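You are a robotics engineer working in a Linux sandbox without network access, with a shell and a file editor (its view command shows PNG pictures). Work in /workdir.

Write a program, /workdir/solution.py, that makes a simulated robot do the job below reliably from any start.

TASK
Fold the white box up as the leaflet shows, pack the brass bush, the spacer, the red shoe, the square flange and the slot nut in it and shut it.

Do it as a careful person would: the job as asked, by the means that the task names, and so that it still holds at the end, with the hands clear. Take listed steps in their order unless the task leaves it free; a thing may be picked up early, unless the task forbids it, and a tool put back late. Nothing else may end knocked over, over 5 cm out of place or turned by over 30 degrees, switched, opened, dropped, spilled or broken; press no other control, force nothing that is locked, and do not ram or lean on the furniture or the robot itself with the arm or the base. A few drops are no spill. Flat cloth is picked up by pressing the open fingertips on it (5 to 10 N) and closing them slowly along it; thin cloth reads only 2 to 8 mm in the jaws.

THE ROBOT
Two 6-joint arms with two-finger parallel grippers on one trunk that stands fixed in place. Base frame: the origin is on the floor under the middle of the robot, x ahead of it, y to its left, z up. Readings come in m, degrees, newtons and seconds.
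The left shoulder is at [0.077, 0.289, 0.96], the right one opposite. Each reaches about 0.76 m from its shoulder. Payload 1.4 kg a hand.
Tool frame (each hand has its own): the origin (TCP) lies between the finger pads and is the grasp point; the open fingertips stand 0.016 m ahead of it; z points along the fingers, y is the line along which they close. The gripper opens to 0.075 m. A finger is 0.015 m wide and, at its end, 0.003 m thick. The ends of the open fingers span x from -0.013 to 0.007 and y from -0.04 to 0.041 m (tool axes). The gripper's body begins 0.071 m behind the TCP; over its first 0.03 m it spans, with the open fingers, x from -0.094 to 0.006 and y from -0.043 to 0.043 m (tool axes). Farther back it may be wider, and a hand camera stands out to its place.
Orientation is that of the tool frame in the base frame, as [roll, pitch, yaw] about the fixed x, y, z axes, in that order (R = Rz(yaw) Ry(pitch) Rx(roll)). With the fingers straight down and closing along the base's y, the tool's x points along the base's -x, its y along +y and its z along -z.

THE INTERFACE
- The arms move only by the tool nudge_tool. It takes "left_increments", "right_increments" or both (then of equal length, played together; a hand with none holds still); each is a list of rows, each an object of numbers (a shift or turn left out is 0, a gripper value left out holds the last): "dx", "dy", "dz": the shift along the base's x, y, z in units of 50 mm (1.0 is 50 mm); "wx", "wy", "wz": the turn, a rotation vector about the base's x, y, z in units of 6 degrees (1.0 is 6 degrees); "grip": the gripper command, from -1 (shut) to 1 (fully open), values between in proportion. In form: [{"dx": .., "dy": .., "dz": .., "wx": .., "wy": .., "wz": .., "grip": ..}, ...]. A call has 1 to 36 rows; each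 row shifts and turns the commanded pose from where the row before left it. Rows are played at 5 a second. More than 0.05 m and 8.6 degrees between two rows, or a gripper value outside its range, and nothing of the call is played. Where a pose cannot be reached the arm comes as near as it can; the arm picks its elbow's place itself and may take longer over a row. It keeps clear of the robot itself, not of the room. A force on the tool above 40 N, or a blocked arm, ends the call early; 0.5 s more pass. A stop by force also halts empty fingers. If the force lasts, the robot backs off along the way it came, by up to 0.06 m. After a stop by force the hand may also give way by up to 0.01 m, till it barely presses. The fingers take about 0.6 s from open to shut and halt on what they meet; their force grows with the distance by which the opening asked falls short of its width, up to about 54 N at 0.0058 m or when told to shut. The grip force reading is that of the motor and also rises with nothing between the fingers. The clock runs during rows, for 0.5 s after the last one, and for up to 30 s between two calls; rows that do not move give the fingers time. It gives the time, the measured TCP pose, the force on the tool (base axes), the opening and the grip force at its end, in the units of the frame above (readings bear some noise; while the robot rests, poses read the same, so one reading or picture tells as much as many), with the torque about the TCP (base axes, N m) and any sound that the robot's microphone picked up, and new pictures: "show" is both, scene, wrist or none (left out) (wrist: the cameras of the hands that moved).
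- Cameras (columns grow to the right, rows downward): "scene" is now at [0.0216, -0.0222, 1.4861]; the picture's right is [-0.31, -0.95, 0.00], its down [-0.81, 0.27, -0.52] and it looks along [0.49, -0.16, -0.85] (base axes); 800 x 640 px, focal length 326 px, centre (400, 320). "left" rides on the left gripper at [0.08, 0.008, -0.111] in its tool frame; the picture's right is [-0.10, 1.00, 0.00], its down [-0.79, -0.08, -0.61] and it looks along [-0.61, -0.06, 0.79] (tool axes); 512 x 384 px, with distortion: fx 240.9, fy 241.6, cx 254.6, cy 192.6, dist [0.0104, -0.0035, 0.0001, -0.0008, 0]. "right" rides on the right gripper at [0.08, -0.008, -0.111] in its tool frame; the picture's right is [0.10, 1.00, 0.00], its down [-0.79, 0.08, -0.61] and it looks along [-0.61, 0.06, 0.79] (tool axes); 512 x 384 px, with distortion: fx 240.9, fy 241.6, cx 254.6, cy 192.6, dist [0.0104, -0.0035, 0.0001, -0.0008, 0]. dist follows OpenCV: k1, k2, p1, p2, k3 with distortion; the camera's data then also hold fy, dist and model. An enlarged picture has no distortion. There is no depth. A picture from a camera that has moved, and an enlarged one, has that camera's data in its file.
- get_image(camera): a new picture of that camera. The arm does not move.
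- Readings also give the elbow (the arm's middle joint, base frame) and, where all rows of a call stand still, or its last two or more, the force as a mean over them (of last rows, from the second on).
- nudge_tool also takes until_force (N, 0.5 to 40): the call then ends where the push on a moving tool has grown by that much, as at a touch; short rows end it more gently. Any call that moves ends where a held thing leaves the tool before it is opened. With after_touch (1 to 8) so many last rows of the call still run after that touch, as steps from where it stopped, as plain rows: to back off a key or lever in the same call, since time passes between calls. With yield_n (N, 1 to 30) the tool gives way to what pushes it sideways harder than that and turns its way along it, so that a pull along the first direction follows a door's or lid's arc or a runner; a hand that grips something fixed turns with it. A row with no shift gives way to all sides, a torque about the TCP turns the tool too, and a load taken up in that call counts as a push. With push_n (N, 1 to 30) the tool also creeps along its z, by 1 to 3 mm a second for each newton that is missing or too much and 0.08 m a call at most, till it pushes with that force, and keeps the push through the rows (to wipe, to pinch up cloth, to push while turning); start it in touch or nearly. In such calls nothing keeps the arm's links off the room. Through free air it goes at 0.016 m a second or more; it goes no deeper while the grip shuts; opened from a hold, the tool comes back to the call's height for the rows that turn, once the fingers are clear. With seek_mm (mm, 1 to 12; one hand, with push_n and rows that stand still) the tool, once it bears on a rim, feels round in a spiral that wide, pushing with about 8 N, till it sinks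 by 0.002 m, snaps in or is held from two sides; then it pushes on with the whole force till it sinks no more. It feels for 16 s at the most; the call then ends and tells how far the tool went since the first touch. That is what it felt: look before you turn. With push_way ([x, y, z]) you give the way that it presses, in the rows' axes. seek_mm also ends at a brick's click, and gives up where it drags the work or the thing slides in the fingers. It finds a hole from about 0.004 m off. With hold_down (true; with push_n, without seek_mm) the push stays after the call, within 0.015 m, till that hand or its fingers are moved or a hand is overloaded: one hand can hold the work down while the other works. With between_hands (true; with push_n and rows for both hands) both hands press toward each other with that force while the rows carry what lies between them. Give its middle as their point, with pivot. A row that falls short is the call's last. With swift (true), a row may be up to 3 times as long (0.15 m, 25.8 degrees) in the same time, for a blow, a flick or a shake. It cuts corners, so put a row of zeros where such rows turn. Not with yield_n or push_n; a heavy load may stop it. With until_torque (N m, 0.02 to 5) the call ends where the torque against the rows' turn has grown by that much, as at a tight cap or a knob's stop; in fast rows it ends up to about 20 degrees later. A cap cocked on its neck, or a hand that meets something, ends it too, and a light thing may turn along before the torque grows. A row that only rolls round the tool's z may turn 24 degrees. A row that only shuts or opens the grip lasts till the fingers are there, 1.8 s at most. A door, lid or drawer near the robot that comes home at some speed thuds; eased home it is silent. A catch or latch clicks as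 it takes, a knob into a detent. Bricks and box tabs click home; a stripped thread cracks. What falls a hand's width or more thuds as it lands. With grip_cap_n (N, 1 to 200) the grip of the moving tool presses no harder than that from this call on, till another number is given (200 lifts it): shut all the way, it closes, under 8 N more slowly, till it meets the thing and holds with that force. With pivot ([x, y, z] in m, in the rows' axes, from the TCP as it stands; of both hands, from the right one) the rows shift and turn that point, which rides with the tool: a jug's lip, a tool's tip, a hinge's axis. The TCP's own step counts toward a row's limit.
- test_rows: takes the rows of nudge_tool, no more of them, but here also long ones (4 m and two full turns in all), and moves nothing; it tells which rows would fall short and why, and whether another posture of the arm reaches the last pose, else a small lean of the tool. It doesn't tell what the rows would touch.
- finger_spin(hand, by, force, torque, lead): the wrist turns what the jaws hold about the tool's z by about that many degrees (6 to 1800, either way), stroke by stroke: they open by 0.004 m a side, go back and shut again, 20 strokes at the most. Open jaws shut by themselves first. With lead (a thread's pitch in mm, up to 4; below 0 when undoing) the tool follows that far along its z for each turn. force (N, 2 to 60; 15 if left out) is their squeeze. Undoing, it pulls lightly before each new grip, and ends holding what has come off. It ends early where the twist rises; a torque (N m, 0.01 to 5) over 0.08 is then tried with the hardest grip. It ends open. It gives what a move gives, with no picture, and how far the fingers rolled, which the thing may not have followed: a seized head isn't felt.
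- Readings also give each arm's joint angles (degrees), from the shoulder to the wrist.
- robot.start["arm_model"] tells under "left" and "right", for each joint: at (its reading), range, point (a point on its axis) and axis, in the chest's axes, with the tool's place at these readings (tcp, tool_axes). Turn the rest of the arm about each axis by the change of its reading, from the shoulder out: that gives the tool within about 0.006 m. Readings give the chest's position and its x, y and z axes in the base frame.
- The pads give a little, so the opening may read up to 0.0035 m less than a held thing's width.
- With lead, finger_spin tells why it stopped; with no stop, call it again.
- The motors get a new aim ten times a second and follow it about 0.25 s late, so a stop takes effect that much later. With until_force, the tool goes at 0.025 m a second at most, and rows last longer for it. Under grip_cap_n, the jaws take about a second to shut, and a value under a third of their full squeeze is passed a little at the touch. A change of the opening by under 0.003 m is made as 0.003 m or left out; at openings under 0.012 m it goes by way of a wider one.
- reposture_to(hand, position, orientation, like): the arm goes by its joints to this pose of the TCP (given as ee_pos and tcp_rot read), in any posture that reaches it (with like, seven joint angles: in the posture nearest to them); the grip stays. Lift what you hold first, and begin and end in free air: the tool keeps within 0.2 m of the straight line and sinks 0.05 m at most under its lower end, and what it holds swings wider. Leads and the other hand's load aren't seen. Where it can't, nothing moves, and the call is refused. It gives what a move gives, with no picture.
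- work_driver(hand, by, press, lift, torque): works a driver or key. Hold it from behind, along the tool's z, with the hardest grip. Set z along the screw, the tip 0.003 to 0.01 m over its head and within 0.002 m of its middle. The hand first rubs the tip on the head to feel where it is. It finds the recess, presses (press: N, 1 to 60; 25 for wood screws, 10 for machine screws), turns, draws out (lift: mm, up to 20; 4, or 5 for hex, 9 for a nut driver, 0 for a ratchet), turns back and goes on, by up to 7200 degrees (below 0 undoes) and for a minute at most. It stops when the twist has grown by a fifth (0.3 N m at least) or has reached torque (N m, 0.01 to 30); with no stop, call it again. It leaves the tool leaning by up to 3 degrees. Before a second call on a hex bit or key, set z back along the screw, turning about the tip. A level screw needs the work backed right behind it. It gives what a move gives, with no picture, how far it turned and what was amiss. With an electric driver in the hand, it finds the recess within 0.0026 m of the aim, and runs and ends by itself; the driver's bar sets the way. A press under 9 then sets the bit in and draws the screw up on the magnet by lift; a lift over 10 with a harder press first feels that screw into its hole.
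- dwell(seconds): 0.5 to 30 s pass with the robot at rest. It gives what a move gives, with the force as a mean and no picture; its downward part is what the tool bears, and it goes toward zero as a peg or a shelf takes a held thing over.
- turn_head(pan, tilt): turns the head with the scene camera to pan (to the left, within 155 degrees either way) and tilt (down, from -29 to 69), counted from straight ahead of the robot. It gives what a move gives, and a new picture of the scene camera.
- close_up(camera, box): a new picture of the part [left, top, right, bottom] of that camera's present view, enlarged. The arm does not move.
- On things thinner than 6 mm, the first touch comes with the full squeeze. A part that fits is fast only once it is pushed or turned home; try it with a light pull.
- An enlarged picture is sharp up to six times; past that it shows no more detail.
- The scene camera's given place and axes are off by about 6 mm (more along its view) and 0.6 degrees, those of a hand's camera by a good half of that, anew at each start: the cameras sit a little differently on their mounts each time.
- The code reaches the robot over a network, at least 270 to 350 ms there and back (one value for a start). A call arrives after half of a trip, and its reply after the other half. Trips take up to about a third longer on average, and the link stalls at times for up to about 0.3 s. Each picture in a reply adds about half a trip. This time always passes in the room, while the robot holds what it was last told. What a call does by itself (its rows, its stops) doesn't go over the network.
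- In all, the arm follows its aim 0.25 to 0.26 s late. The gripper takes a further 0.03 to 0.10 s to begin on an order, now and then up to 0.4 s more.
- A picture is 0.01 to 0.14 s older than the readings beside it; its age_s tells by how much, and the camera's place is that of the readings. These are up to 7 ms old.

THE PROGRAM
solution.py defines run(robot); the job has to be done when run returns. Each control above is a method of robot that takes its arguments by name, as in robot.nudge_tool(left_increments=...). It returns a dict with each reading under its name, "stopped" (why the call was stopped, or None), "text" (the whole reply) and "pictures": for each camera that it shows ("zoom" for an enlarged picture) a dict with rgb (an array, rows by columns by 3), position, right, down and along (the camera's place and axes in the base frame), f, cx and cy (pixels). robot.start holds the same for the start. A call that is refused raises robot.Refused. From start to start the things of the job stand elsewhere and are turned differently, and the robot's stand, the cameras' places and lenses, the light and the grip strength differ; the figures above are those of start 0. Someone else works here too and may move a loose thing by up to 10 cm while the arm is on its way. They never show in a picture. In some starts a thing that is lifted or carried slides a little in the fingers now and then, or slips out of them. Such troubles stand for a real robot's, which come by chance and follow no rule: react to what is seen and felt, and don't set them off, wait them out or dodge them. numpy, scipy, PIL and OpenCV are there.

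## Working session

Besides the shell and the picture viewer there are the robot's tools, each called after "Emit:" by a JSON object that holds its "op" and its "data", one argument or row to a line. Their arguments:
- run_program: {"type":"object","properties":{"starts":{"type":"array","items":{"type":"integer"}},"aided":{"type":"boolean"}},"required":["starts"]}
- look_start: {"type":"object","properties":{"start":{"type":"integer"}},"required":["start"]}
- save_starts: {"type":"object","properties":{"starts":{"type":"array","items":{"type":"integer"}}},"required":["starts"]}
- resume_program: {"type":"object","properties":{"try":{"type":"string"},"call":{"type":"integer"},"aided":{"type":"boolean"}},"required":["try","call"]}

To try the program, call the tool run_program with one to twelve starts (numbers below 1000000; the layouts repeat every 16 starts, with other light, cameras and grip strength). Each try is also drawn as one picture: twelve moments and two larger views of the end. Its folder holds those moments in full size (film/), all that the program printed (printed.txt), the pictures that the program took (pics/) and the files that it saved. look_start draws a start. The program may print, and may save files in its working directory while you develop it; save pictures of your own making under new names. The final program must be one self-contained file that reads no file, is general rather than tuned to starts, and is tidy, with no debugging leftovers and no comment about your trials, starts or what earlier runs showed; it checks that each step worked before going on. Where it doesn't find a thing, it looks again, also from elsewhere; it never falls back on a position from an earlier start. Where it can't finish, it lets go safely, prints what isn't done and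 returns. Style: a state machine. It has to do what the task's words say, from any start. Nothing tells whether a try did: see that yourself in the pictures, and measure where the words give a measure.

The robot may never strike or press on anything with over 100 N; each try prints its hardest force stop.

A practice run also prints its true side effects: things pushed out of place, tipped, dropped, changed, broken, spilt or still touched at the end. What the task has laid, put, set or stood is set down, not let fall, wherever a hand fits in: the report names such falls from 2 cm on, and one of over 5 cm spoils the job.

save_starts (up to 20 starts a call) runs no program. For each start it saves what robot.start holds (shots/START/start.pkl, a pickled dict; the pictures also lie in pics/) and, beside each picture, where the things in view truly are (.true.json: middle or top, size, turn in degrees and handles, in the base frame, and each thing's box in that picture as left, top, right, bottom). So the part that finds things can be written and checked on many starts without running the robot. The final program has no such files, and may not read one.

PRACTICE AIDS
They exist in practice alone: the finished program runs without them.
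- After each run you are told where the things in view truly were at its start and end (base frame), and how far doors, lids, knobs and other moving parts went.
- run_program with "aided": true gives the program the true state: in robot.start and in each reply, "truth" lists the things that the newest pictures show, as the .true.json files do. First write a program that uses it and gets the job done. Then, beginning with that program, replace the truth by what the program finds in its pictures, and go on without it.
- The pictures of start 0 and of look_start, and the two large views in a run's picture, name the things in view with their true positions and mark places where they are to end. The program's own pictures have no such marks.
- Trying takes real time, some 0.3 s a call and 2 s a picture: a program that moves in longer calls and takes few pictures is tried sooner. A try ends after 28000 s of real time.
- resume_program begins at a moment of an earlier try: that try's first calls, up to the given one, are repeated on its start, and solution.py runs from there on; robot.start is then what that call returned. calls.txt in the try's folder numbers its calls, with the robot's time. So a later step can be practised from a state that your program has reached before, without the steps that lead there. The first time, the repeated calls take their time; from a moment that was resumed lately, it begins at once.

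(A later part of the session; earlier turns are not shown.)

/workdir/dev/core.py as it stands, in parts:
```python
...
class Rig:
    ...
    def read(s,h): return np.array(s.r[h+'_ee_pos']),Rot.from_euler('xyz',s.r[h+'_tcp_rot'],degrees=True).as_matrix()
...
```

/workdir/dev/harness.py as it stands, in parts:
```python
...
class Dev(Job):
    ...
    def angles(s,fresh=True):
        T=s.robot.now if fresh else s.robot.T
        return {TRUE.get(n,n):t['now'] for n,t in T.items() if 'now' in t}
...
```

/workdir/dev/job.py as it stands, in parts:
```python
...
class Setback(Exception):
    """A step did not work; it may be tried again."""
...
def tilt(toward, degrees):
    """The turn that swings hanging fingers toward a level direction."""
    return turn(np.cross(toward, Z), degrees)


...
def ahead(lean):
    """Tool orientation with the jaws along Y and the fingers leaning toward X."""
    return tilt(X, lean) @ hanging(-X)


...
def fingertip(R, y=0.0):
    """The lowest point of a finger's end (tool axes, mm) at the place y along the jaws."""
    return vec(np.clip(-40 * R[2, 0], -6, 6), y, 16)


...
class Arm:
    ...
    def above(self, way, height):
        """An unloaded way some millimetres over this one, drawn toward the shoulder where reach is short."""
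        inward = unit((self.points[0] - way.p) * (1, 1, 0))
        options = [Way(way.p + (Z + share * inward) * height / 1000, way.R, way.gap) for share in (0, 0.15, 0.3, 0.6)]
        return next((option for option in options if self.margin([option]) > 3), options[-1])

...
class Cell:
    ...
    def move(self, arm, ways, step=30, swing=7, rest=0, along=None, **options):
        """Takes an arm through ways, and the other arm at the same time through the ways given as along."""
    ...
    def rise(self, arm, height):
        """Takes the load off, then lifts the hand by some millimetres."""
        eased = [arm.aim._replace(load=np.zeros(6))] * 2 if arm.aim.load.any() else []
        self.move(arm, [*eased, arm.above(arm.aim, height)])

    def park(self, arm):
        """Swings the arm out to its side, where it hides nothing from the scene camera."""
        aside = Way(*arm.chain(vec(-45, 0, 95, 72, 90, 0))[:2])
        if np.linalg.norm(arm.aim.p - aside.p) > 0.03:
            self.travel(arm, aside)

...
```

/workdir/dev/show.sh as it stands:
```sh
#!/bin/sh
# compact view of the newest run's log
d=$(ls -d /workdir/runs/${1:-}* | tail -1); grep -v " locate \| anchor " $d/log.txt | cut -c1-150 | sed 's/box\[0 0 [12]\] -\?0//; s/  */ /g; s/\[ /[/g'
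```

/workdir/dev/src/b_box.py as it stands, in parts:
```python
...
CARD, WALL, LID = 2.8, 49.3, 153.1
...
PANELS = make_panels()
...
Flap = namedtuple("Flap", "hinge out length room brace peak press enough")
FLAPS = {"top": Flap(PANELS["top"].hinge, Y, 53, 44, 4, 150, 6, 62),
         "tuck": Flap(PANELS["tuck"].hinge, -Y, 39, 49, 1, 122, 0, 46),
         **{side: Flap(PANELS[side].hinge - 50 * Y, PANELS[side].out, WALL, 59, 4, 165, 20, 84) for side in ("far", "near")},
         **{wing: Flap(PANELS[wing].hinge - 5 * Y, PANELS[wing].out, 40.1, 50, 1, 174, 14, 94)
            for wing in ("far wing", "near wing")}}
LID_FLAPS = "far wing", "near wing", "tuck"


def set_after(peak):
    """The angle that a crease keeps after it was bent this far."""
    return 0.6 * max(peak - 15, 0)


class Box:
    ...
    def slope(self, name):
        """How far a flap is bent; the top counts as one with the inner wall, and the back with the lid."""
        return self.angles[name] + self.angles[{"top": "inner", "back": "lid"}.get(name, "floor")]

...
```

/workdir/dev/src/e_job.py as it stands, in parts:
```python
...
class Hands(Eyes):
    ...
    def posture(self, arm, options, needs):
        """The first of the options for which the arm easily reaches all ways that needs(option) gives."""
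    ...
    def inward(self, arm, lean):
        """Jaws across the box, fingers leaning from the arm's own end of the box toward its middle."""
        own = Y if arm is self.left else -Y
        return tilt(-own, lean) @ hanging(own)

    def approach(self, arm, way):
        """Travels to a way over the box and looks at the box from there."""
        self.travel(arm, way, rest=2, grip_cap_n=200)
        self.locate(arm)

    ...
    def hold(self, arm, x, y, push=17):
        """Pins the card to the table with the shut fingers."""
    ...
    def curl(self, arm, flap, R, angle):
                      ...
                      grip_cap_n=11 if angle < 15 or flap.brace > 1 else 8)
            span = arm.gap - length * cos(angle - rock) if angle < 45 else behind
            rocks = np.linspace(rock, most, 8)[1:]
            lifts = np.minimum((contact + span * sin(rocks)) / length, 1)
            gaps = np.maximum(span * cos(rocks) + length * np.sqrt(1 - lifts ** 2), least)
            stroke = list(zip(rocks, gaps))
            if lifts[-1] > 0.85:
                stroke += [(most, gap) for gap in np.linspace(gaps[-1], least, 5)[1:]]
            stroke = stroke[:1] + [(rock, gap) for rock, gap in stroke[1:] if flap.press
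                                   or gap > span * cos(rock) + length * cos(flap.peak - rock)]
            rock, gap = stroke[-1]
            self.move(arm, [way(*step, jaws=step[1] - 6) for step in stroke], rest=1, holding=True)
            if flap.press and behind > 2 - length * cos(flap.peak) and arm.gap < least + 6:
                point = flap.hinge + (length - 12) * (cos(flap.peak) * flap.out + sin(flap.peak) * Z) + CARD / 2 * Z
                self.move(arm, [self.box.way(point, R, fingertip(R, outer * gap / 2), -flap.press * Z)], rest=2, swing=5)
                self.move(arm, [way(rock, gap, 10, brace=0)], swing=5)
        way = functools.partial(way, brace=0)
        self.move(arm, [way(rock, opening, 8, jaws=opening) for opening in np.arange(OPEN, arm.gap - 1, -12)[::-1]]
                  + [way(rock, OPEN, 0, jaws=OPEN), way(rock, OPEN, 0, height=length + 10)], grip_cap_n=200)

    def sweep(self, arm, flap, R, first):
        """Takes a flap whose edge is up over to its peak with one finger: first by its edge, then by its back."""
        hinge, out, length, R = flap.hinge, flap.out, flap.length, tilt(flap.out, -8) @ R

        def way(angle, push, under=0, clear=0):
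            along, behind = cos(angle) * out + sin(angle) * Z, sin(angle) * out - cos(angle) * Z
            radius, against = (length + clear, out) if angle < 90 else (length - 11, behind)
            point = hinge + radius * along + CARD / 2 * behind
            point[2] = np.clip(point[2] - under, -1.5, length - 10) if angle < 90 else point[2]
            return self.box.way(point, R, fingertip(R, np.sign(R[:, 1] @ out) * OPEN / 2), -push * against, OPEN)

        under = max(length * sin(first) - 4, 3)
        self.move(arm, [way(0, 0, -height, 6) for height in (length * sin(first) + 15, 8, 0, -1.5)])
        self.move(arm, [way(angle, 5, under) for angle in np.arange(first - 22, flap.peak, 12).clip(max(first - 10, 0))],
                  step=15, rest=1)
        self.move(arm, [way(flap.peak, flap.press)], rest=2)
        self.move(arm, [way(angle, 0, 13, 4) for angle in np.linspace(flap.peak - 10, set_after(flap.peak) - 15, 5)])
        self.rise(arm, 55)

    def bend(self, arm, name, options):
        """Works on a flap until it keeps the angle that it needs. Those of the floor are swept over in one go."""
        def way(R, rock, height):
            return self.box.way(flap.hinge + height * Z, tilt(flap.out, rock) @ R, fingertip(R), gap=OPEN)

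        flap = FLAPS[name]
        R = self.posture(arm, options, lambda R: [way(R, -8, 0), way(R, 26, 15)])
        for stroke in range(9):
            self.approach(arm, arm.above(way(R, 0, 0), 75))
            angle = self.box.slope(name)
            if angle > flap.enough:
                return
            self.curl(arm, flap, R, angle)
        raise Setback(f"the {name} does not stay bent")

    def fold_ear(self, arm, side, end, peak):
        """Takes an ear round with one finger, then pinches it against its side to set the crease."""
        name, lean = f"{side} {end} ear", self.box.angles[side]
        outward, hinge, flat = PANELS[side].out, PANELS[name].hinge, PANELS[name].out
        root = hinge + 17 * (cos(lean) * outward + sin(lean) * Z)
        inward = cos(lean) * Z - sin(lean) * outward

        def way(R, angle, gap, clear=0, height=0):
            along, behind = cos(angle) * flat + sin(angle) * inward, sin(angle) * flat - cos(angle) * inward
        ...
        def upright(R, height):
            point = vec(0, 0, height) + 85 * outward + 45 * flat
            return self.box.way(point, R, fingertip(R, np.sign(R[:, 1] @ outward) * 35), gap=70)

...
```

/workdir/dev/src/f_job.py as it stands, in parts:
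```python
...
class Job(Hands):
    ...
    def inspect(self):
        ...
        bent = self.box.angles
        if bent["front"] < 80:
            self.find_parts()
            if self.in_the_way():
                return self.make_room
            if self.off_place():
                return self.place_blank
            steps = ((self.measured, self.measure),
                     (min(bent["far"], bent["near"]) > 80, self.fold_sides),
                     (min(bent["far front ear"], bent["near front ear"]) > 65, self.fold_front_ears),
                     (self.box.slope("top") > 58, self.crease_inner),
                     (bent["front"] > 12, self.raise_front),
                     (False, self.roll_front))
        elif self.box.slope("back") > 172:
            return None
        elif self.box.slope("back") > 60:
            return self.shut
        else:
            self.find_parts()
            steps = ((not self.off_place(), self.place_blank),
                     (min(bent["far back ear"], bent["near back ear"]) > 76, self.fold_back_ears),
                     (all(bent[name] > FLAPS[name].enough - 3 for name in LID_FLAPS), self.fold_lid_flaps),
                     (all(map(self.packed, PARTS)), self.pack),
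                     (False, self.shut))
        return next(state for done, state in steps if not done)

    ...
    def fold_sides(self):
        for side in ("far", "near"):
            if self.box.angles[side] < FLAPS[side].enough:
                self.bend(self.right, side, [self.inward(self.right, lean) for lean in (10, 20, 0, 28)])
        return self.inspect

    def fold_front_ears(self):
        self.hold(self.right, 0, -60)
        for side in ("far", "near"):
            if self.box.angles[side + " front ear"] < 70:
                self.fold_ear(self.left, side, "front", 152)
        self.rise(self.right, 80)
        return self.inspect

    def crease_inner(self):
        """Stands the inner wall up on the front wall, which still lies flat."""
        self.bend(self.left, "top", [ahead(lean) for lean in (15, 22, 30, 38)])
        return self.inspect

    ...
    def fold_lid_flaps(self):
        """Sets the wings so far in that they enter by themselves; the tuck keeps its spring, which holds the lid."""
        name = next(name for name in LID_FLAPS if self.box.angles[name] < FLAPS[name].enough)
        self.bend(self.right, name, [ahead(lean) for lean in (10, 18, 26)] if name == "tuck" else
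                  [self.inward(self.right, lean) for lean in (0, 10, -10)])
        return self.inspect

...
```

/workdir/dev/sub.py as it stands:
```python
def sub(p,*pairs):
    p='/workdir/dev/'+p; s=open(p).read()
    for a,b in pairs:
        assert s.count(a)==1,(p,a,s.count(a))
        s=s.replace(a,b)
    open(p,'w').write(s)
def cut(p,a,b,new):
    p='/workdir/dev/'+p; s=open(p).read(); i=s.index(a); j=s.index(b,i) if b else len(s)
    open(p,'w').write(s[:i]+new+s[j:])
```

```bash
cd /workdir; dev/show.sh | grep -v fold_ear
```

```text
== fold_sides 125 296.2
128 touch:800 r [144 -49 1] [70 -48 5] g74.2 F [0 -1 -15] ft13 
129 curl:874 r [142 -50 -2] [68 -49 3] g73.9/0 F [3 0 -18] ft20 
130 curl:881 r [140 -48 0] [74 -49 2] g65.9/10 F [-3 0 -18] ft15 box[3 0 1] -0 
131 curl:893 r [78 -47 4] [127 -47 35] g57.3/5 F [-11 0 -8] ft17 box[2 0 1] -0 far=44 
132 curl:899 r [68 -49 53] [133 -48 91] g74.6 F [-7 0 10] ft2 box[-2 0 1] -0 far=18 
135 touch:800 r [139 -50 -2] [65 -49 3] g74.2 F [0 0 -10] ft13 
136 touch:800 r [139 -50 -2] [65 -50 3] g74.2 F [0 0 -12] ft17 
137 curl:874 r [139 -51 -2] [65 -51 4] g74.2 F [3 0 -19] ft20 
138 curl:881 r [136 -49 -1] [70 -49 1] g66.9/8 F [-3 0 -15] ft20 box[3 0 1] 0 
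139 curl:893 r [75 -48 6] [111 -49 39] g48.3/6 F [-14 0 -8] ft16 box[-5 0 1] 0 far=71 
140 curl:899 r [65 -49 56] [122 -49 104] g74.9 F [-6 1 6] ft1 box[-12 0 1] 0 far=37 
143 touch:800 r [133 -49 -2] [58 -49 3] g74.6 F [0 0 -10] ft13 
144 touch:800 r [133 -49 -2] [58 -49 3] g74.6 F [0 0 -14] ft15 
145 curl:874 r [132 -50 -2] [58 -50 4] g74.2 F [3 0 -20] ft21 
146 curl:881 r [128 -49 -1] [68 -49 2] g60.8/5 F [-3 0 -18] ft16 box[5 0 1] 0 far=42 
147 curl:893 r [67 -47 8] [78 -47 18] g15.0/6 F [-12 0 -12] ft17 far=136 fB=-2 fF=-2 
148 curl:899 r [56 -48 57] [113 -48 105] g74.9 F [0 0 0] ft3 box[-3 1 1] 0 far=70 fB=-1 fF=-1 
151 touch:800 r [36 -48 1] [109 -48 17] g74.9 F [2 -1 -6] ft10 
152 touch:800 r [36 -49 2] [109 -49 17] g74.9 F [3 -1 -12] ft16 
153 curl:874 r [38 -48 3] [111 -48 19] g74.6 F [2 0 -18] ft21 
154 curl:881 r [37 -48 1] [106 -48 16] g71.0/0 F [-2 -1 -18] ft22 far=75 
155 curl:893 r [44 -49 7] [63 -49 25] g26.2/6 F [-4 0 -22] ft19 far=143 fB=-15 fF=-15 
156 curl:899 r [37 -50 56] [94 -50 104] g74.9 F [-5 1 6] ft4 far=77 fB=-4 fF=-4 
159 touch:800 r [29 -49 2] [102 -49 18] g74.9 F [2 0 -7] ft6 
160 touch:800 r [30 -50 2] [103 -50 18] g74.9 F [3 0 -12] ft17 
161 curl:874 r [31 -50 3] [104 -50 19] g74.6 F [2 0 -17] ft22 far=78 
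162 curl:881 r [30 -50 2] [102 -50 19] g74.2 F [-3 0 -16] ft23 far=79 
163 curl:893 r [39 -50 8] [59 -50 26] g26.9/6 F [-8 1 -18] ft17 far=146 fB=-24 fF=-24 
164 curl:899 r [31 -49 58] [89 -49 105] g74.9 F [-1 0 1] ft2 far=81 fB=-8 fF=-8 
167 touch:800 r [26 -50 2] [100 -50 17] g74.9 F [2 0 -7] ft12 
168 touch:800 r [26 -51 2] [100 -50 18] g74.9 F [4 0 -13] ft18 
169 curl:874 r [28 -50 3] [101 -49 19] g74.6 F [2 0 -18] ft22 
170 curl:881 r [27 -52 2] [100 -51 18] g74.2 F [-3 0 -16] ft22 far=82 
171 curl:893 r [37 -49 8] [56 -49 25] g25.3/7 F [-6 1 -20] ft19 far=149 fB=-30 fF=-30 
174 curl:896 r [40 -54 6] [60 -53 7] g20.5/15 F [-4 2 -10] ft30 box[-7 0 1] 0 far=137 fB=-14 fF=-14 STOP:row 5 (right hand): the held thin
175 curl:897 r [31 -46 6] [44 -46 15] g15.4/5 F [3 -1 -15] ft11 box[-27 1 1] 1 far=143 fB=-19 fF=-19 
176 curl:899 r [4 -54 51] [67 -54 91] g74.6 F [14 -1 -13] ft2 box[-32 0 1] 1 far=86 fB=-14 fF=-13 
182 touch:800 r [-144 -51 -4] [-69 -50 4] g74.6 F [2 0 -8] ft5 
183 touch:800 r [-143 -51 -4] [-69 -50 4] g74.2 F [2 0 -15] ft8 
184 curl:874 r [-142 -51 -5] [-68 -51 3] g74.6 F [-3 1 -16] ft21 
185 curl:881 r [-135 -50 -4] [-69 -50 3] g65.9/8 F [2 1 -18] ft15 
186 curl:893 r [-76 -52 6] [-124 -51 36] g56.6/6 F [5 0 -17] ft15 box[2 0 1] 0 near=47 
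187 curl:899 r [-69 -51 61] [-133 -51 100] g74.9 F [0 0 -1] ft2 box[3 0 1] 0 near=20 
190 touch:800 r [-139 -49 -4] [-64 -49 3] g74.9 F [1 0 -6] ft3 
191 touch:800 r [-139 -49 -5] [-64 -49 3] g74.9 F [1 -1 -9] ft9 
192 touch:800 r [-138 -49 -5] [-64 -49 3] g74.9 F [2 -1 -15] ft15 
193 curl:874 r [-137 -50 -6] [-62 -50 3] g74.9 F [-4 1 -16] ft20 
194 curl:881 r [-130 -50 -4] [-64 -50 2] g66.2/10 F [1 1 -15] ft20 
195 curl:893 r [-70 -50 9] [-102 -51 37] g43.2/1 F [5 0 -19] ft15 near=94 
196 curl:899 r [-60 -47 60] [-118 -47 108] g74.9 F [-3 -1 -4] ft2 box[2 0 1] 0 near=45 
199 touch:800 r [-128 -49 -5] [-53 -49 3] g74.9 F [1 0 -4] ft5 
200 touch:800 r [-127 -49 -5] [-53 -49 3] g74.9 F [2 -1 -11] ft6 
201 curl:874 r [-126 -49 -6] [-51 -48 3] g74.9 F [-3 1 -18] ft18 
202 curl:881 r [-117 -49 -4] [-53 -49 2] g64.6/0 F [2 1 -19] ft20 
203 curl:893 r [-57 -50 10] [-72 -50 23] g20.5/6 F [3 0 -22] ft17 box[3 0 1] -1 near=138 nB=-5 nF=-5 
204 curl:899 r [-53 -47 57] [-110 -48 105] g74.9 F [5 0 6] ft2 box[3 -1 1] -1 near=70 nB=-0 nF=-0 
207 touch:800 r [-37 -52 4] [-110 -52 20] g74.9 F [-1 0 -11] ft5 near=70 
208 curl:874 r [-37 -52 3] [-110 -51 19] g74.6 F [-3 1 -19] ft15 
209 curl:881 r [-39 -54 3] [-111 -53 20] g74.2 F [2 1 -18] ft18 near=71 
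210 curl:893 r [-44 -52 9] [-64 -52 28] g27.2/6 F [6 0 -21] ft17 near=143 nB=-15 nF=-15 
211 curl:899 r [-35 -48 57] [-92 -48 105] g74.9 F [-1 -1 -1] ft2 near=77 nB=-3 nF=-3 
214 touch:800 r [-30 -55 3] [-103 -54 19] g74.6 F [-1 1 -8] ft6 near=78 
215 touch:800 r [-30 -55 3] [-102 -54 19] g74.6 F [-2 0 -15] ft13 
216 curl:874 r [-30 -54 3] [-103 -53 19] g74.6 F [-3 1 -18] ft15 
217 curl:881 r [-33 -56 3] [-105 -55 20] g74.2 F [2 2 -18] ft14 near=79 
218 curl:893 r [-37 -54 9] [-59 -54 29] g29.1/7 F [5 1 -22] ft15 box[2 0 1] -0 near=145 nB=-20 nF=-20 
219 curl:899 r [-30 -49 58] [-88 -50 105] g74.9 F [1 0 2] ft3 box[2 0 1] -0 near=80 nB=-6 nF=-6 
222 touch:800 r [-27 -53 3] [-100 -53 19] g74.9 F [-2 0 -10] ft5 near=82 
223 curl:874 r [-26 -53 3] [-100 -52 19] g74.9 F [-3 1 -19] ft15 
224 curl:881 r [-25 -53 3] [-94 -53 19] g71.0/0 F [1 1 -20] ft12 box[4 1 1] -0 near=86 
225 curl:893 r [-32 -52 10] [-53 -52 27] g27.2/6 F [3 0 -23] ft18 box[8 1 1] -0 near=148 nB=-25 nF=-25 
228 curl:896 r [-49 -57 7] [-72 -57 8] g23.0/15 F [3 1 -10] ft36 box[9 1 1] -0 near=135 nB=-11 nF=-11 STOP:row 4 (right hand): the held thing
231 curl:897 r [-31 -52 4] [-44 -52 13] g15.4/0 F [4 1 -4] ft14 box[42 4 1] -1 near=122 STOP:row 8 (right hand): the held thing left the tool;
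232 curl:899 r [-12 -50 49] [-74 -51 91] g74.6 F [-1 0 4] ft2 box[42 4 1] -1 near=85 
== inspect 235 544.3
== fold_front_ears 238 549.4
241 touch:800 r [1 -59 2] g0.0 F [0 3 -7] ft13 
242 touch:800 r [1 -58 2] g0.0 F [1 5 -12] ft18 box[1 2 1] -0 
243 hold:815 r [2 -56 3] g0.0 F [-1 -3 -16] ft21 box[1 2 1] -0 
== inspect 261 603.8
== crease_inner 265 615.9
268 touch:800 l [1 191 0] [1 116 5] g74.9 F [3 -2 -12] ft14 
269 curl:874 l [4 188 -1] [3 114 3] g74.6 F [0 3 -19] ft20 
270 curl:881 l [2 179 0] [1 115 2] g64.6/7 F [0 -1 -17] ft14 
271 curl:893 l [-3 124 5] [-2 173 34] g56.6/8 F [0 -5 -17] ft17 inner=31 top=12 near=81 far=81 
272 curl:899 l [7 110 63] [7 175 99] g74.9 F [1 4 -10] ft5 box[1 0 2] -0 inner=10 top=0 
275 touch:800 l [0 188 -1] [1 114 3] g74.9 F [3 -2 -11] ft8 
276 curl:874 l [3 189 -1] [2 115 3] g74.2 F [-1 3 -17] ft19 
277 curl:881 l [0 179 -1] [0 113 2] g65.6/7 F [0 -1 -17] ft17 box[0 2 2] 0 
278 curl:893 l [-3 123 4] [-2 172 32] g56.0/7 F [1 -4 -18] ft18 box[0 2 1] 0 inner=41 top=9 near=80 far=80 
279 curl:899 l [5 115 62] [4 181 97] g74.9 F [-1 0 -1] ft2 box[0 2 2] 0 inner=16 top=1 
282 touch:800 l [1 187 -1] [2 113 3] g74.9 F [2 -2 -11] ft11 
283 curl:874 l [4 186 -1] [3 112 3] g74.2 F [-1 3 -18] ft19 
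284 curl:881 l [0 176 -1] [0 111 1] g65.0/9 F [0 -1 -16] ft18 
285 curl:893 l [-3 120 4] [-3 167 31] g53.8/6 F [1 -4 -19] ft17 box[0 1 2] -0 inner=54 top=6 near=78 far=78 
286 curl:899 l [3 116 60] [3 182 95] g74.9 F [-2 -3 6] ft5 inner=24 top=1 
289 touch:800 l [1 185 -2] [1 111 3] g74.9 F [2 -2 -9] ft10 
290 touch:800 l [1 185 -2] [1 111 3] g74.9 F [3 -3 -14] ft14 
291 curl:874 l [4 183 -1] [3 109 3] g74.6 F [-1 3 -17] ft19 
292 curl:881 l [0 174 -1] [0 110 1] g64.0/10 F [0 -1 -16] ft17 box[0 1 2] -0 inner=25 
293 curl:893 l [-3 115 4] [-3 160 29] g50.6/7 F [1 -4 -18] ft20 box[0 -5 2] -0 inner=61 top=4 near=75 far=75 
294 curl:899 l [3 107 64] [2 173 99] g74.9 F [0 2 -5] ft4 box[0 -5 2] -0 inner=29 top=1 
297 touch:800 l [4 181 -2] [4 106 3] g74.9 F [2 -2 -10] ft9 
298 curl:874 l [8 181 -1] [6 107 3] g74.6 F [-2 3 -16] ft18 
299 curl:881 l [4 171 0] [4 109 2] g61.8/8 F [-1 -1 -15] ft15 inner=32 
300 curl:893 l [1 106 4] [0 151 24] g49.0/8 F [0 -3 -17] ft20 box[-1 -11 2] -1 inner=64 top=5 near=72 far=72 
301 curl:899 l [3 108 60] [2 175 92] g74.9 F [-1 0 0] ft2 box[-1 -11 2] -1 inner=32 top=1 
304 touch:800 l [3 181 -1] [3 106 4] g74.9 F [2 -2 -11] ft10 
305 curl:874 l [5 180 -1] [4 106 2] g74.6 F [-1 3 -17] ft19 
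306 curl:881 l [1 169 -2] [1 105 1] g63.4/5 F [-1 -1 -15] ft17 inner=37 
307 curl:893 l [-1 99 4] [-2 147 24] g52.2/9 F [1 -2 -16] ft19 box[0 -13 2] -0 inner=66 top=4 near=69 far=69 
308 curl:899 l [-1 106 62] [-1 174 93] g74.9 F [0 0 2] ft3 box[0 -12 2] -0 inner=34 top=1 
311 touch:800 l [1 180 -1] [2 105 4] g74.9 F [2 -2 -10] ft9 
312 curl:874 l [3 178 0] [2 103 4] g74.6 F [-1 3 -18] ft16 
313 curl:881 l [1 168 -1] [0 106 2] g61.8/4 F [0 -1 -17] ft16 box[0 3 2] 0 inner=41 top=2 
314 curl:893 l [-1 90 3] [-1 137 19] g49.3/9 F [2 0 -20] ft19 box[1 -20 2] -1 inner=67 top=4 near=66 far=66 
315 curl:899 l [0 103 58] [0 172 85] g74.6 F [0 -1 4] ft3 box[0 -19 1] -1 inner=35 top=1 near=68 far=69 
318 touch:800 l [-2 177 -1] [-1 103 4] g74.6 F [3 -2 -10] ft9 
319 curl:874 l [1 178 -2] [0 104 2] g74.2 F [0 3 -17] ft19 
320 curl:881 l [-1 165 -1] [-2 103 2] g62.1/5 F [0 -1 -17] ft16 box[0 2 1] 0 inner=43 top=2 
321 curl:893 l [-2 96 3] [-3 145 15] g49.9/10 F [1 -1 -16] ft19 box[-1 -11 2] -1 inner=67 top=4 near=65 far=66 nB=-10 
322 curl:899 l [-2 103 61] [-2 175 82] g74.9 F [0 0 3] ft3 box[-1 -11 2] -1 inner=36 top=1 near=68 far=69 
325 touch:800 l [0 179 -1] [0 104 3] g74.9 F [3 -2 -11] ft9 
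326 curl:874 l [3 179 -1] [2 104 2] g74.6 F [-1 3 -16] ft18 
327 curl:881 l [-1 164 0] [-1 103 3] g60.8/4 F [0 0 -15] ft14 inner=43 top=2 
328 curl:893 l [-2 100 2] [-2 148 12] g49.6/6 F [0 -1 -15] ft18 box[0 -7 2] -1 inner=66 top=4 near=65 far=66 
329 curl:899 l [-1 103 60] [-1 175 78] g74.6 F [0 0 2] ft4 box[0 -8 2] -1 inner=36 top=1 near=68 far=69 
SETBACK the top does not stay bent
== recover 329 762.1
330 let_go:1058 l [0 102 61] [0 175 78] g74.6 F [0 0 1] ft2 box[0 -8 2] -1 
== inspect 331 764.8
== place_blank 334 770.6
336 touch:800 r [-2 -102 1] g0.0 F [0 1 -5] ft15 fB=-10 
337 touch:800 r [-2 -102 2] g0.0 F [-1 1 -11] ft18 
338 drag:848 r [-18 -34 3] g0.0 F [-2 7 -13] ft14 box[-16 67 1] 1 
339 drag:850 r [-19 -34 3] g0.0 F [1 -2 -13] ft15 box[-17 66 1] 1 
== inspect 340 785.8
end {'back': 0.0, 'near back ear': -9.5, 'far back ear': -9.9, 'lid': -0.0, 'near': 67.9, 'far': 69.1, 'near wing': 0.4, 'far wing': 0.4, 'tuck': 0.3}
```

```bash
cd /workdir; sed -n '/== inspect 235/,/== crease_inner/p' runs/096_start1/log.txt | cut -c1-160
```

```text
== inspect 235 544.3
237 locate [ 413. -146.  740.] -3.0  
== fold_front_ears 238 549.4
240 locate [ 413. -146.  740.] -2.9  
241 touch:800 r [  1 -59   2] g0.0 F [ 0  3 -7] ft13    
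242 touch:800 r [  1 -58   2] g0.0 F [  1   5 -12] ft18 box[1 2 1] -0   
243 hold:815 r [  2 -56   3] g0.0 F [ -1  -3 -16] ft21 box[1 2 1] -0   
245 anchor left [ 2.4 -1.6  2.4  0.2  0.1  0.5] [-0.7  1.1 -2.4  0.3  0.3  0.5] 1.1
246 locate [ 414. -144.  740.] -2.7  
247 fold_ear:961 l [89 69 17] [158  71  25] g69.4/0 F [-5 -6 -1] ft10 box[-1 -1  3] -0 tilt1 back=1 fF=22 far=105 front=-5 top=2  
248 fold_ear:964 l [88 55 15] [111  55  17] g23.7/0 F [-4 -3  1] ft9 box[-1 -1  4] -0 tilt2 far=109 front=-6 inner=2  
249 fold_ear:965 l [69 87 22] [138  87  27] g69.4/0 F [-3  3  1] ft7 box[-12   4   2] 6 back=0 fF=11 far=101 front=-0 top=0  
251 fold_ear:969 l [43 45 37] [113  45  37] g69.8/0 F [ 0 -1 -2] ft7 box[-12   4   1] 6 far=86 fF=4  
254 locate [ 402. -139.  740.] 3.2  inner=1
255 fold_ear:961 l [-145   88   -3] [-76  89  -1] g69.4/0 F [  3 -12  -8] ft15 box[11 -6  2] -4 nF=20 near=99 front=-2  
256 fold_ear:964 l [-97  48  14] [-73  48  16] g24.3/0 F [ 2 -2 -1] ft4 box[11 -6  1] -4 near=100 nF=4 front=-0  
257 fold_ear:965 l [-130   88   15] [-60  87  21] g69.8/0 F [2 2 0] ft3 box[15 -4  1] -6 nF=6 near=102  
259 fold_ear:969 l [-112   44   35] [-42  44  42] g70.1/0 F [0 1 2] ft2 box[15 -4  1] -6 near=85 nF=4  
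== inspect 261 603.8
264 locate [ 416. -142.  740.] -3.0  
== crease_inner 265 615.9
```

```bash
cd /workdir; for r in 083_start0 087_start7 093_start0; do echo $r; dev/show.sh $r | grep "fold_ear\|== fold.*ears" ; done; ls runs | tail -22 | tr '\n' ' '
```

```text
083_start0
== fold_front_ears 198 445.7
204 fold_ear:908 l [56 58 21] [126 58 21] g70.6/0 F [1 -2 -2] ft7 fF=130 far=84 front=-0 
205 fold_ear:911 l [65 49 19] [89 49 19] g23.9/1 F [0 -2 -1] ft6 fF=150 far=88 
206 fold_ear:912 l [122 97 17] [52 96 18] g70.3/0 F [0 -1 0] ft5 fF=81 far=84 
208 fold_ear:916 l [43 48 38] [113 49 38] g70.3/0 F [0 -2 -3] ft7 far=90 
212 fold_ear:908 l [-131 60 13] [-62 60 21] g70.3/0 F [2 -7 -11] ft3 nF=135 near=82 
213 fold_ear:911 l [-94 48 17] [-70 49 19] g23.8/1 F [1 -3 -3] ft4 nF=154 near=80 
214 fold_ear:912 l [-125 96 11] [-55 97 18] g69.5/0 F [1 -2 -3] ft4 nF=83 near=78 
216 fold_ear:916 l [-112 48 38] [-42 47 45] g69.5/0 F [1 -3 -5] ft4 near=87 
087_start7
093_start0
== fold_back_ears 286 673.1
293 fold_ear:943 r [126 -57 19] [56 -57 19] g70.0/1 F [1 1 -1] ft6 fB=136 
294 fold_ear:946 r [87 -47 16] [66 -47 16] g20.5/0 F [0 0 1] ft2 fB=156 
295 fold_ear:947 r [121 -97 17] [51 -97 17] g69.8/0 F [0 0 1] ft6 fB=84 
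297 fold_ear:951 r [109 -45 37] [39 -45 37] g69.8/0 F [0 0 0] ft4 
301 fold_ear:943 r [-129 -56 10] [-59 -56 18] g69.8/0 F [0 2 -2] ft3 nB=141 
302 fold_ear:946 r [-89 -47 17] [-69 -47 20] g20.8/0 F [1 3 -4] ft2 nB=158 fB=84 
303 fold_ear:947 r [-124 -95 11] [-54 -96 19] g70.3/0 F [0 1 -1] ft1 nB=85 
305 fold_ear:951 r [-113 -45 32] [-43 -44 39] g70.3/0 F [-2 -6 11] ft3 
078_start12 079_start12 080_start12 081_start12 082_start12 083_start0 083_start7 084_start7 085_start7 086_start7 087_start7 088_start0 089_start0 090_start0 091_start0 092_start0 093_start0 094_start1 094_start6 094_start8 095_start6 096_start1 
```

```bash
cd /workdir; python3 - <<'E'
exec(open('dev/sub.py').read())
cut('src/e_job.py','    def sweep(','    def fold_ear(','''    def flatten(self, arm, flap, R, first):
        """Takes a standing side over with one finger and presses it flat, which also breaks in the creases of its ears."""
        hinge, out, R = flap.hinge, flap.out, tilt(flap.out, -8) @ R

        def way(angle, push=0, clear=0, height=0):
            along, behind = cos(angle) * out + sin(angle) * Z, sin(angle) * out - cos(angle) * Z
            point = hinge + np.interp(angle, (100, 150), (36, 43)) * along + (CARD / 2 + clear) * behind + height * Z
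            return self.box.way(point, R, fingertip(R, np.sign(R[:, 1] @ out) * OPEN / 2), -push * behind, OPEN)

        self.move(arm, [way(first, 0, 18, 40), way(first, 0, 18)])
        self.move(arm, [way(angle, 4) for angle in np.arange(first, flap.peak, 12)], step=15, rest=1)
        self.move(arm, [way(flap.peak, 19)], rest=2)
        self.move(arm, [way(angle, 0, 3) for angle in np.linspace(flap.peak - 10, 70, 6)])
        self.rise(arm, 50)

    def bend(self, arm, name, options):
        """Works on a flap until it keeps the angle that it needs."""
        def way(R, rock, height):
            return self.box.way(flap.hinge + height * Z, tilt(flap.out, rock) @ R, fingertip(R), gap=OPEN)

        flap = FLAPS[name]
        R = self.posture(arm, options, lambda R: [way(R, -8, 0), way(R, 26, 15)])
        for _ in range(9):
            self.approach(arm, arm.above(way(R, 0, 0), 75))
            angle = self.box.slope(name)
            if self.is_set(name):
                return
            (self.flatten if name in SIDES and angle > 42 else self.curl)(arm, flap, R, angle)
        raise Setback(f"the {name} does not stay bent")

    def is_set(self, name, slack=0):
        """Whether a flap keeps the angle that it needs; of a side, the ears must have given way as well."""
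        ears = [abs(self.box.angles[f"{name} {end} ear"]) for end in ("front", "back") if name in SIDES]
        return self.box.slope(name) > FLAPS[name].enough - slack and (not ears or max(ears) > 27 - slack)

''')
sub('src/b_box.py',
('''59, 4, 165, 20, 84) for side in ("far", "near")},''','''59, 4, 165, 0, 80) for side in SIDES},'''),
('''FLAPS = {"top": Flap(PANELS["top"].hinge, Y, 53, 44, 4, 150, 6, 62),''','''SIDES, LID_FLAPS = ("far", "near"), ("far wing", "near wing", "tuck")
FLAPS = {"top": Flap(PANELS["top"].hinge, Y, 53, 44, 4, 150, 0, 62),'''),
('''LID_FLAPS = "far wing", "near wing", "tuck"


''','''

'''))
sub('src/f_job.py',
('''        for side in ("far", "near"):
            if self.box.angles[side] < FLAPS[side].enough:
                self.bend(self.right, side, [self.inward(self.right, lean) for lean in (10, 20, 0, 28)])
''','''        self.hold(self.left, 0, 66)
        for side in SIDES:
            if not self.is_set(side):
                self.bend(self.right, side, [self.inward(self.right, lean) for lean in (28, 20, 38)])
        self.rise(self.left, 80)
'''),
('''        self.bend(self.left, "top", [ahead(lean) for lean in (15, 22, 30, 38)])
''','''        self.hold(self.right, 0, -60)
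        self.bend(self.left, "top", [ahead(lean) for lean in (15, 22, 30, 38)])
        self.rise(self.right, 80)
'''),
('''(min(bent["far"], bent["near"]) > 80, self.fold_sides),''','''(all(self.is_set(side, 6) for side in SIDES), self.fold_sides),'''),
('''(all(bent[name] > FLAPS[name].enough - 3 for name in LID_FLAPS), self.fold_lid_flaps)''','''(all(self.is_set(name, 3) for name in LID_FLAPS), self.fold_lid_flaps)'''),
('''name = next(name for name in LID_FLAPS if self.box.angles[name] < FLAPS[name].enough)''','''name = next(name for name in LID_FLAPS if not self.is_set(name))'''))
E
sed -i 's/for side in ("far", "near"):/for side in SIDES:/' dev/src/f_job.py
cat > solution.py <<'E'
import sys; sys.path.insert(0,'/workdir/dev'); import harness
def run(robot): harness.run(robot,resume=('094_start1',125),stop='raise_front',most=8,setbacks=1)
E
```

```text
(no output)
```

Emit:
{"op": "resume_program", "data": {
  "try": "094_start1",
  "call": 125,
  "aided": true
}}

```text
start 1: the program ran to its end; ended at 821 s after 238 calls; force stops 0; side effects: sample box is still touched; sample box front is still touched; sample box inner is still touched; picture: runs/097_start1/film.png
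truly, at the start (base frame, m): white box middle [0.419, -0.306, 0.741], turned 168.0 degrees; brass bush middle [0.586, -0.112, 0.75], turned -172.0 degrees; white box inside top [0.419, -0.308, 0.743], turned 168.0 degrees; spacer middle [0.608, 0.077, 0.748], turned -112.0 degrees; red shoe middle [0.462, 0.112, 0.749], turned -104.0 degrees; square flange middle [0.448, -0.062, 0.748], turned -89.0 degrees; slot nut middle [0.492, 0.02, 0.75], turned 65.0 degrees; white box right side middle [0.31, -0.283, 0.741], turned to 0.0 degrees (shut 90.0, open 0.0); white box right back ear middle [0.288, -0.386, 0.741], turned to 0.0 degrees (shut 90.0, open 0.0); white box back wall middle [0.397, -0.41, 0.741], turned to -0.0 degrees (shut 90.0, open 0.0); white box right front ear middle [0.333, -0.178, 0.741], turned to -0.0 degrees (shut 90.0, open 0.0); white box front wall middle [0.441, -0.202, 0.741], turned to -0.0 degrees (shut 90.0, open 0.0); black collet nut middle [0.339, 0.429, 0.752], turned 0.0 degrees; black collet nut middle [0.339, 0.344, 0.752], turned 0.0 degrees; white box wall top middle [0.447, -0.175, 0.741], turned to -0.0 degrees (shut 90.0, open 0.0); white box left side middle [0.528, -0.329, 0.741], turned to 0.0 degrees (shut 90.0, open 0.0)
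truly, at the end (base frame, m): white box middle [0.413, -0.151, 0.741], turned -178.0 degrees; white box inside top [0.413, -0.153, 0.743], turned -178.0 degrees; spacer middle [0.405, 0.103, 0.748], turned -115.0 degrees; red shoe middle [0.462, 0.112, 0.749], turned -104.0 degrees; square flange middle [0.525, 0.101, 0.748], turned -21.0 degrees; slot nut middle [0.361, 0.103, 0.75], turned 179.0 degrees; white box inner wall middle [0.41, -0.042, 0.764], turned to 9.2 degrees (shut 90.0, open 0.0); white box front wall middle [0.41, -0.045, 0.741], turned to -0.1 degrees (shut 90.0, open 0.0); white box wall top middle [0.409, -0.023, 0.744], turned to 127.3 degrees (shut 90.0, open 0.0); white box back wall middle [0.416, -0.258, 0.741], turned to 0.3 degrees (shut 90.0, open 0.0); white box right front ear middle [0.35, -0.071, 0.769], turned to 82.9 degrees (shut 90.0, open 0.0); white box left front ear middle [0.47, -0.067, 0.769], turned to 80.6 degrees (shut 90.0, open 0.0); white box left back ear middle [0.52, -0.25, 0.764], turned to -33.2 degrees (shut 90.0, open 0.0); white box right back ear middle [0.311, -0.255, 0.764], turned to -35.1 degrees (shut 90.0, open 0.0); white box right side middle [0.324, -0.154, 0.766], turned to 83.9 degrees (shut 90.0, open 0.0); white box left side middle [0.502, -0.149, 0.766], turned to 84.5 degrees (shut 90.0, open 0.0)
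truly, parts that move: white box right side turns from 90 (shut) to 0 (open) degrees: 0 at the start, 0 to 159.1 on the way, 83.9 at the end; white box right back ear turns from 90 (shut) to 0 (open) degrees: 0 at the start, -69.6 to 0.3 on the way, -35.1 at the end; white box back wall turns from 90 (shut) to 0 (open) degrees: -0 at the start, -0 to 0.3 on the way, 0.3 at the end; white box right front ear turns from 90 (shut) to 0 (open) degrees: -0 at the start, -69.7 to 154.9 on the way, 82.9 at the end; white box front wall turns from 90 (shut) to 0 (open) degrees: -0 at the start, -0.2 to 0.9 on the way, -0.1 at the end; white box wall top turns from 90 (shut) to 0 (open) degrees: -0 at the start, -0 to 130.6 on the way, 127.3 at the end; white box left side turns from 90 (shut) to 0 (open) degrees: 0 at the start, 0 to 149.8 on the way, 84.5 at the end; white box lid flap turns from 90 (shut) to 0 (open) degrees: 0.4 at the start, 0.2 to 0.4 on the way, 0.2 at the end
SETBACK crease_inner the top does not stay bent
SETBACK crease_inner a move was stopped (left hand out of reach, approached as far as the arm can: row 10 (row
```

```bash
cd /workdir; dev/show.sh | grep -v "touch:\|curl:87\|curl:88"
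```

```text
== fold_sides 125 296.2
130 hold:815 l [4 61 5] g0.0 F [0 2 -18] ft18 
136 curl:893 r [77 -52 5] [122 -51 34] g53.8/0 F [-10 -2 -9] ft13 far=2 
137 curl:899 r [69 -51 59] [133 -50 98] g74.9 F [-2 0 3] ft3 
143 curl:893 r [80 -50 6] [123 -50 38] g54.1/6 F [-13 -3 -6] ft13 far=47 
144 curl:899 r [66 -48 57] [129 -48 99] g74.9 F [-4 -1 5] ft4 far=19 
150 curl:893 r [77 -50 9] [111 -50 41] g47.4/7 F [-8 -1 -16] ft15 far=78 
151 curl:899 r [65 -51 60] [121 -51 108] g74.6 F [4 2 -5] ft3 far=38 
157 curl:893 r [67 -50 10] [77 -50 20] g14.7/6 F [-10 -1 -15] ft18 far=136 fB=-3 fF=-3 
158 curl:899 r [55 -53 58] [112 -54 107] g74.9 F [2 1 -2] ft3 far=71 fB=-1 fF=-1 
161 flatten:911 r [116 -50 31] [42 -50 41] g74.9 F [0 0 -1] ft1 
162 flatten:912 r [61 -50 26] [-14 -50 33] g74.9 F [-5 1 -8] ft11 far=139 fB=-8 fF=-8 
163 flatten:913 r [56 -50 17] [-18 -50 24] g74.9 F [-10 1 -21] ft23 fB=-36 far=150 fF=-36 
164 flatten:914 r [104 -50 36] [29 -50 46] g74.9 F [0 1 -2] ft4 far=84 fB=-34 fF=-34 
173 curl:893 r [-78 -54 5] [-124 -54 33] g54.4/0 F [6 0 -14] ft17 
174 curl:899 r [-67 -50 55] [-132 -50 93] g74.6 F [2 -1 5] ft1 
181 curl:893 r [-74 -55 4] [-122 -54 34] g56.6/0 F [4 1 -17] ft17 
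182 curl:899 r [-66 -51 55] [-131 -51 93] g74.9 F [1 -1 4] ft2 
189 curl:893 r [-74 -54 5] [-122 -54 34] g56.6/0 F [4 1 -18] ft14 near=5 
190 curl:899 r [-66 -51 56] [-131 -51 94] g74.9 F [2 -1 4] ft1 
197 curl:893 r [-84 -54 7] [-120 -53 41] g49.3/5 F [9 -1 -13] ft16 box[3 0 1] 1 near=55 
198 curl:899 r [-66 -50 57] [-124 -50 104] g74.9 F [1 0 2] ft1 box[3 0 1] 1 near=25 
205 curl:893 r [-71 -52 7] [-101 -52 34] g40.3/5 F [6 0 -16] ft17 near=98 
206 curl:899 r [-62 -49 58] [-120 -49 106] g74.9 F [2 -1 3] ft2 near=49 
209 flatten:911 r [-125 -49 18] [-51 -48 29] g74.9 F [2 2 -9] ft2 
210 flatten:912 r [-52 -51 25] [22 -52 33] g74.9 F [6 4 -19] ft12 box[5 0 1] 2 near=140 nB=-10 nF=-10 
211 flatten:913 r [-47 -50 14] [27 -51 23] g74.9 F [9 0 -20] ft18 box[5 0 1] 2 nB=-70 near=159 nF=-70 
212 flatten:914 r [-104 -49 35] [-30 -48 45] g74.9 F [1 1 -4] ft1 box[5 0 1] 2 near=84 nB=-35 nF=-35 
== inspect 216 490.5
== fold_front_ears 220 501.0
225 hold:815 r [0 -59 3] g0.0 F [0 -1 -17] ft14 
228 fold_ear:962 l [128 57 21] [58 57 22] g70.1/0 F [1 -2 -3] ft7 fF=132 far=81 
229 fold_ear:965 l [65 50 16] [89 50 16] g24.0/1 F [1 -2 -1] ft5 fF=149 far=87 
230 fold_ear:966 l [57 97 17] [127 97 17] g70.1/0 F [0 -1 -1] ft7 fF=80 far=81 
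232 fold_ear:970 l [40 47 38] [110 48 38] g70.1/0 F [0 -1 -1] ft6 far=85 
236 fold_ear:962 l [-128 56 12] [-59 55 19] g69.4/0 F [0 -2 -3] ft4 nF=135 near=82 
237 fold_ear:965 l [-89 46 19] [-67 46 21] g21.8/0 F [1 -3 -5] ft2 nF=155 near=84 
238 fold_ear:966 l [-125 97 10] [-56 98 16] g69.8/0 F [0 -1 0] ft3 nF=83 near=82 
240 fold_ear:970 l [-114 48 37] [-45 47 44] g69.8/0 F [2 -3 -5] ft5 near=84 
== inspect 242 555.4
== crease_inner 246 567.8
250 hold:815 r [3 -61 2] g0.0 F [0 0 -20] ft17 
256 curl:893 l [-1 114 6] [-1 170 36] g63.4/0 F [0 -2 -16] ft23 nF=93 
257 curl:899 l [0 117 59] [0 182 96] g74.6 F [-2 -2 5] ft2 nF=83 
264 curl:893 l [2 124 6] [0 172 35] g56.0/0 F [-1 -5 -16] ft21 inner=15 top=23 nF=88 
265 curl:899 l [3 118 61] [3 182 100] g74.9 F [-2 -2 4] ft1 inner=-0 top=5 nF=83 
273 curl:893 l [0 123 3] [-1 168 31] g52.8/0 F [1 2 -2] ft4 top=8 inner=2 nF=92 STOP:row 8 (left hand): the held thing left the tool; the co
274 curl:899 l [-2 109 54] [-2 175 91] g74.9 F [-1 -1 6] ft1 nF=83 
283 curl:893 l [-1 126 3] [-2 171 32] g53.4/0 F [1 1 -2] ft6 box[-2 0 1] 1 inner=3 top=10 nF=89 STOP:row 8 (left hand): the held thing left 
284 curl:899 l [1 106 56] [1 171 92] g74.6 F [0 1 1] ft6 box[-2 0 1] 1 nF=83 
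292 curl:893 l [1 119 7] [0 167 37] g56.3/0 F [0 -4 -18] ft21 inner=17 top=37 front=1 nF=88 
293 curl:899 l [0 111 64] [0 175 103] g74.6 F [0 0 -1] ft3 inner=3 top=13 front=-0 nF=83 
299 curl:893 l [-1 123 7] [-2 167 35] g52.5/0 F [1 -3 -20] ft23 inner=18 top=40 nF=88 
300 curl:899 l [0 112 60] [0 175 99] g74.9 F [0 0 0] ft2 inner=4 top=15 nF=83 
307 curl:893 l [2 121 7] [1 166 35] g53.4/0 F [-1 -5 -17] ft20 inner=17 top=44 nF=88 
308 curl:899 l [1 112 57] [0 176 97] g74.9 F [-2 -2 5] ft1 inner=4 top=18 nF=83 
315 curl:893 l [2 123 7] [1 165 34] g50.6/2 F [-1 -5 -18] ft20 inner=18 top=46 nF=86 
316 curl:899 l [1 111 63] [1 175 102] g74.9 F [0 0 -1] ft7 inner=5 top=20 nF=83 
323 curl:893 l [-3 132 9] [-3 166 32] g40.6/4 F [-1 -8 -15] ft18 inner=18 top=50 nF=88 
324 curl:899 l [5 110 62] [5 173 101] g74.6 F [-1 -1 0] ft2 inner=6 top=23 front=1 nF=83 
SETBACK the top does not stay bent
== recover 324 735.6
325 let_go:1059 l [5 109 62] [5 173 101] g74.6 F [-1 0 0] ft1 
327 let_go:1059 r [9 -60 3] [-5 -60 3] g14.1/0 F [0 0 0] ft1 fF=80 
== inspect 328 742.1
== crease_inner 333 754.7
338 hold:815 r [0 -61 2] g0.0 F [0 0 -18] ft22 
345 curl:893 l [2 115 6] [1 156 31] g48.3/0 F [0 -4 -18] ft20 inner=19 top=58 nF=90 near=92 
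346 curl:899 l [2 110 59] [2 173 98] g74.6 F [-2 -2 3] ft1 inner=7 top=27 nF=83 near=84 
353 curl:893 l [-1 106 6] [-2 143 27] g42.6/0 F [0 -4 -17] ft20 inner=18 top=77 nF=92 near=89 
354 curl:899 l [1 105 62] [0 169 100] g74.6 F [-1 -1 2] ft4 inner=7 top=37 nF=83 near=84 
362 curl:893 l [-6 99 -1] [-6 114 6] g16.6/4 F [3 3 -9] ft13 top=127 fF=80 KEYS:{'left hand out of reach, approached as far as the arm can': 'r
SETBACK a move was stopped (left hand out of reach, approached as far as the arm can: row 10 (row 10: the arm would meet the other arm; short by 0.003
end {'inner': 9.2, 'front': -0.1, 'top': 127.2, 'back': 0.3, 'near front ear': 82.9, 'far front ear': 80.6, 'far back ear': -33.2, 'near back ear': -3
```

```bash
cd /workdir; python3 - <<'E'
exec(open('dev/sub.py').read())
cut('src/e_job.py','    def flatten(','    def is_set(','''    def sweep(self, arm, flap, R, first):
        """Takes a flap whose edge is up over to its peak with one finger: first by its edge, then by its back."""
        hinge, out, length, R = flap.hinge, flap.out, flap.length, tilt(flap.out, -8) @ R
        under, start = np.clip(length * sin(first) - 4, 3, 14), max(first - 10, 0)

        def way(angle, push=0, clear=0, height=0):
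            along, behind = cos(angle) * out + sin(angle) * Z, sin(angle) * out - cos(angle) * Z
            point = hinge + length * along - under * Z if angle < 90 else (
                hinge + (length - np.interp(angle, (100, 150), (13, 7))) * along)
            against = out if angle < 90 else behind
            point = np.maximum(point + CARD / 2 * behind + clear * against, (-np.inf, -np.inf, -1.5)) + height * Z
            return self.box.way(point, R, fingertip(R, np.sign(R[:, 1] @ out) * OPEN / 2), -push * against, OPEN)

        self.move(arm, [way(start, 0, 6 + first / 8, height) for height in (35, 9, 1.5, 0)])
        self.move(arm, [way(angle, 5) for angle in (start, *np.arange(start, flap.peak, 12))], step=15, rest=1)
        self.move(arm, [way(flap.peak, flap.press)], rest=2)
        self.move(arm, [way(angle, 0, 4) for angle in np.linspace(flap.peak - 10, set_after(flap.peak) - 15, 6)])
        self.rise(arm, 50)

    def bend(self, arm, name, stroke, options, done):
        """Works on a flap, stroke by stroke, until done() holds."""
        def way(R, rock, height):
            return self.box.way(flap.hinge + height * Z, tilt(flap.out, rock) @ R, fingertip(R), gap=OPEN)

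        flap = FLAPS[name]
        R = self.posture(arm, options, lambda R: [way(R, -8, 0), way(R, 26, 15)])
        for _ in range(8):
            if done():
                return
            self.approach(arm, arm.above(way(R, 0, 0), 75))
            if not done():
                stroke(arm, flap, R, self.box.slope(name))
        raise Setback(f"the {name} does not stay bent")

''')
sub('src/e_job.py',('''            stroke = stroke[:1] + [(rock, gap) for rock, gap in stroke[1:] if flap.press
                                   or gap > span * cos(rock) + length * cos(flap.peak - rock)]''','''            stroke = stroke[:1] + [(rock, gap) for rock, gap in stroke[1:] if flap.press
                                   or gap > span * cos(rock) + length * cos(flap.peak - rock)]'''),
('''if flap.press and behind > 2 - length * cos(flap.peak) and arm.gap < least + 6:''','''if flap.press and not flap.brace > 1 and behind > 2 - length * cos(flap.peak) and arm.gap < least + 6:'''))
sub('src/b_box.py',('59, 4, 165, 0, 80)','59, 4, 165, 19, 80)'),('53, 44, 4, 150, 0, 62)','53, 44, 4, 150, 6, 62)'))
sub('src/f_job.py',
('''        self.hold(self.left, 0, 66)
        for side in SIDES:
            if not self.is_set(side):
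                self.bend(self.right, side, [self.inward(self.right, lean) for lean in (28, 20, 38)])
        self.rise(self.left, 80)
''','''        """Curls both sides up, then presses them flat, so that they spring back to upright."""
        arm = self.right
        for side in SIDES:
            self.bend(arm, side, self.curl, [self.inward(arm, lean) for lean in (10, 20, 0)],
                      lambda: self.box.angles[side] > 32)
        self.park(arm)
        self.hold(self.left, 0, 66)
        for side in SIDES:
            self.bend(arm, side, self.sweep, [self.inward(arm, lean) for lean in (28, 20, 38)], lambda: self.is_set(side))
        self.rise(self.left, 80)
'''),
('''        self.hold(self.right, 0, -60)
        self.bend(self.left, "top", [ahead(lean) for lean in (15, 22, 30, 38)])
''','''        options = [ahead(lean) for lean in (15, 22, 30, 38)]
        self.hold(self.right, 0, -60)
        self.bend(self.left, "top", self.curl, options, lambda: self.box.slope("top") > 13)
        self.bend(self.left, "top", self.sweep, options, lambda: self.is_set("top"))
'''),
('''        self.bend(self.right, name, [ahead(lean) for lean in (10, 18, 26)] if name == "tuck" else
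                  [self.inward(self.right, lean) for lean in (0, 10, -10)])
''','''        options = [ahead(lean) for lean in (10, 18, 26)] if name == "tuck" else [
            self.inward(self.right, lean) for lean in (0, 10, -10)]
        self.bend(self.right, name, self.curl, options, lambda: self.is_set(name))
'''))
E
cat > solution.py <<'E'
import sys; sys.path.insert(0,'/workdir/dev'); import harness
def run(robot): harness.run(robot,resume=('094_start1',125),most=30,setbacks=1)
E
```

```text
(no output)
```

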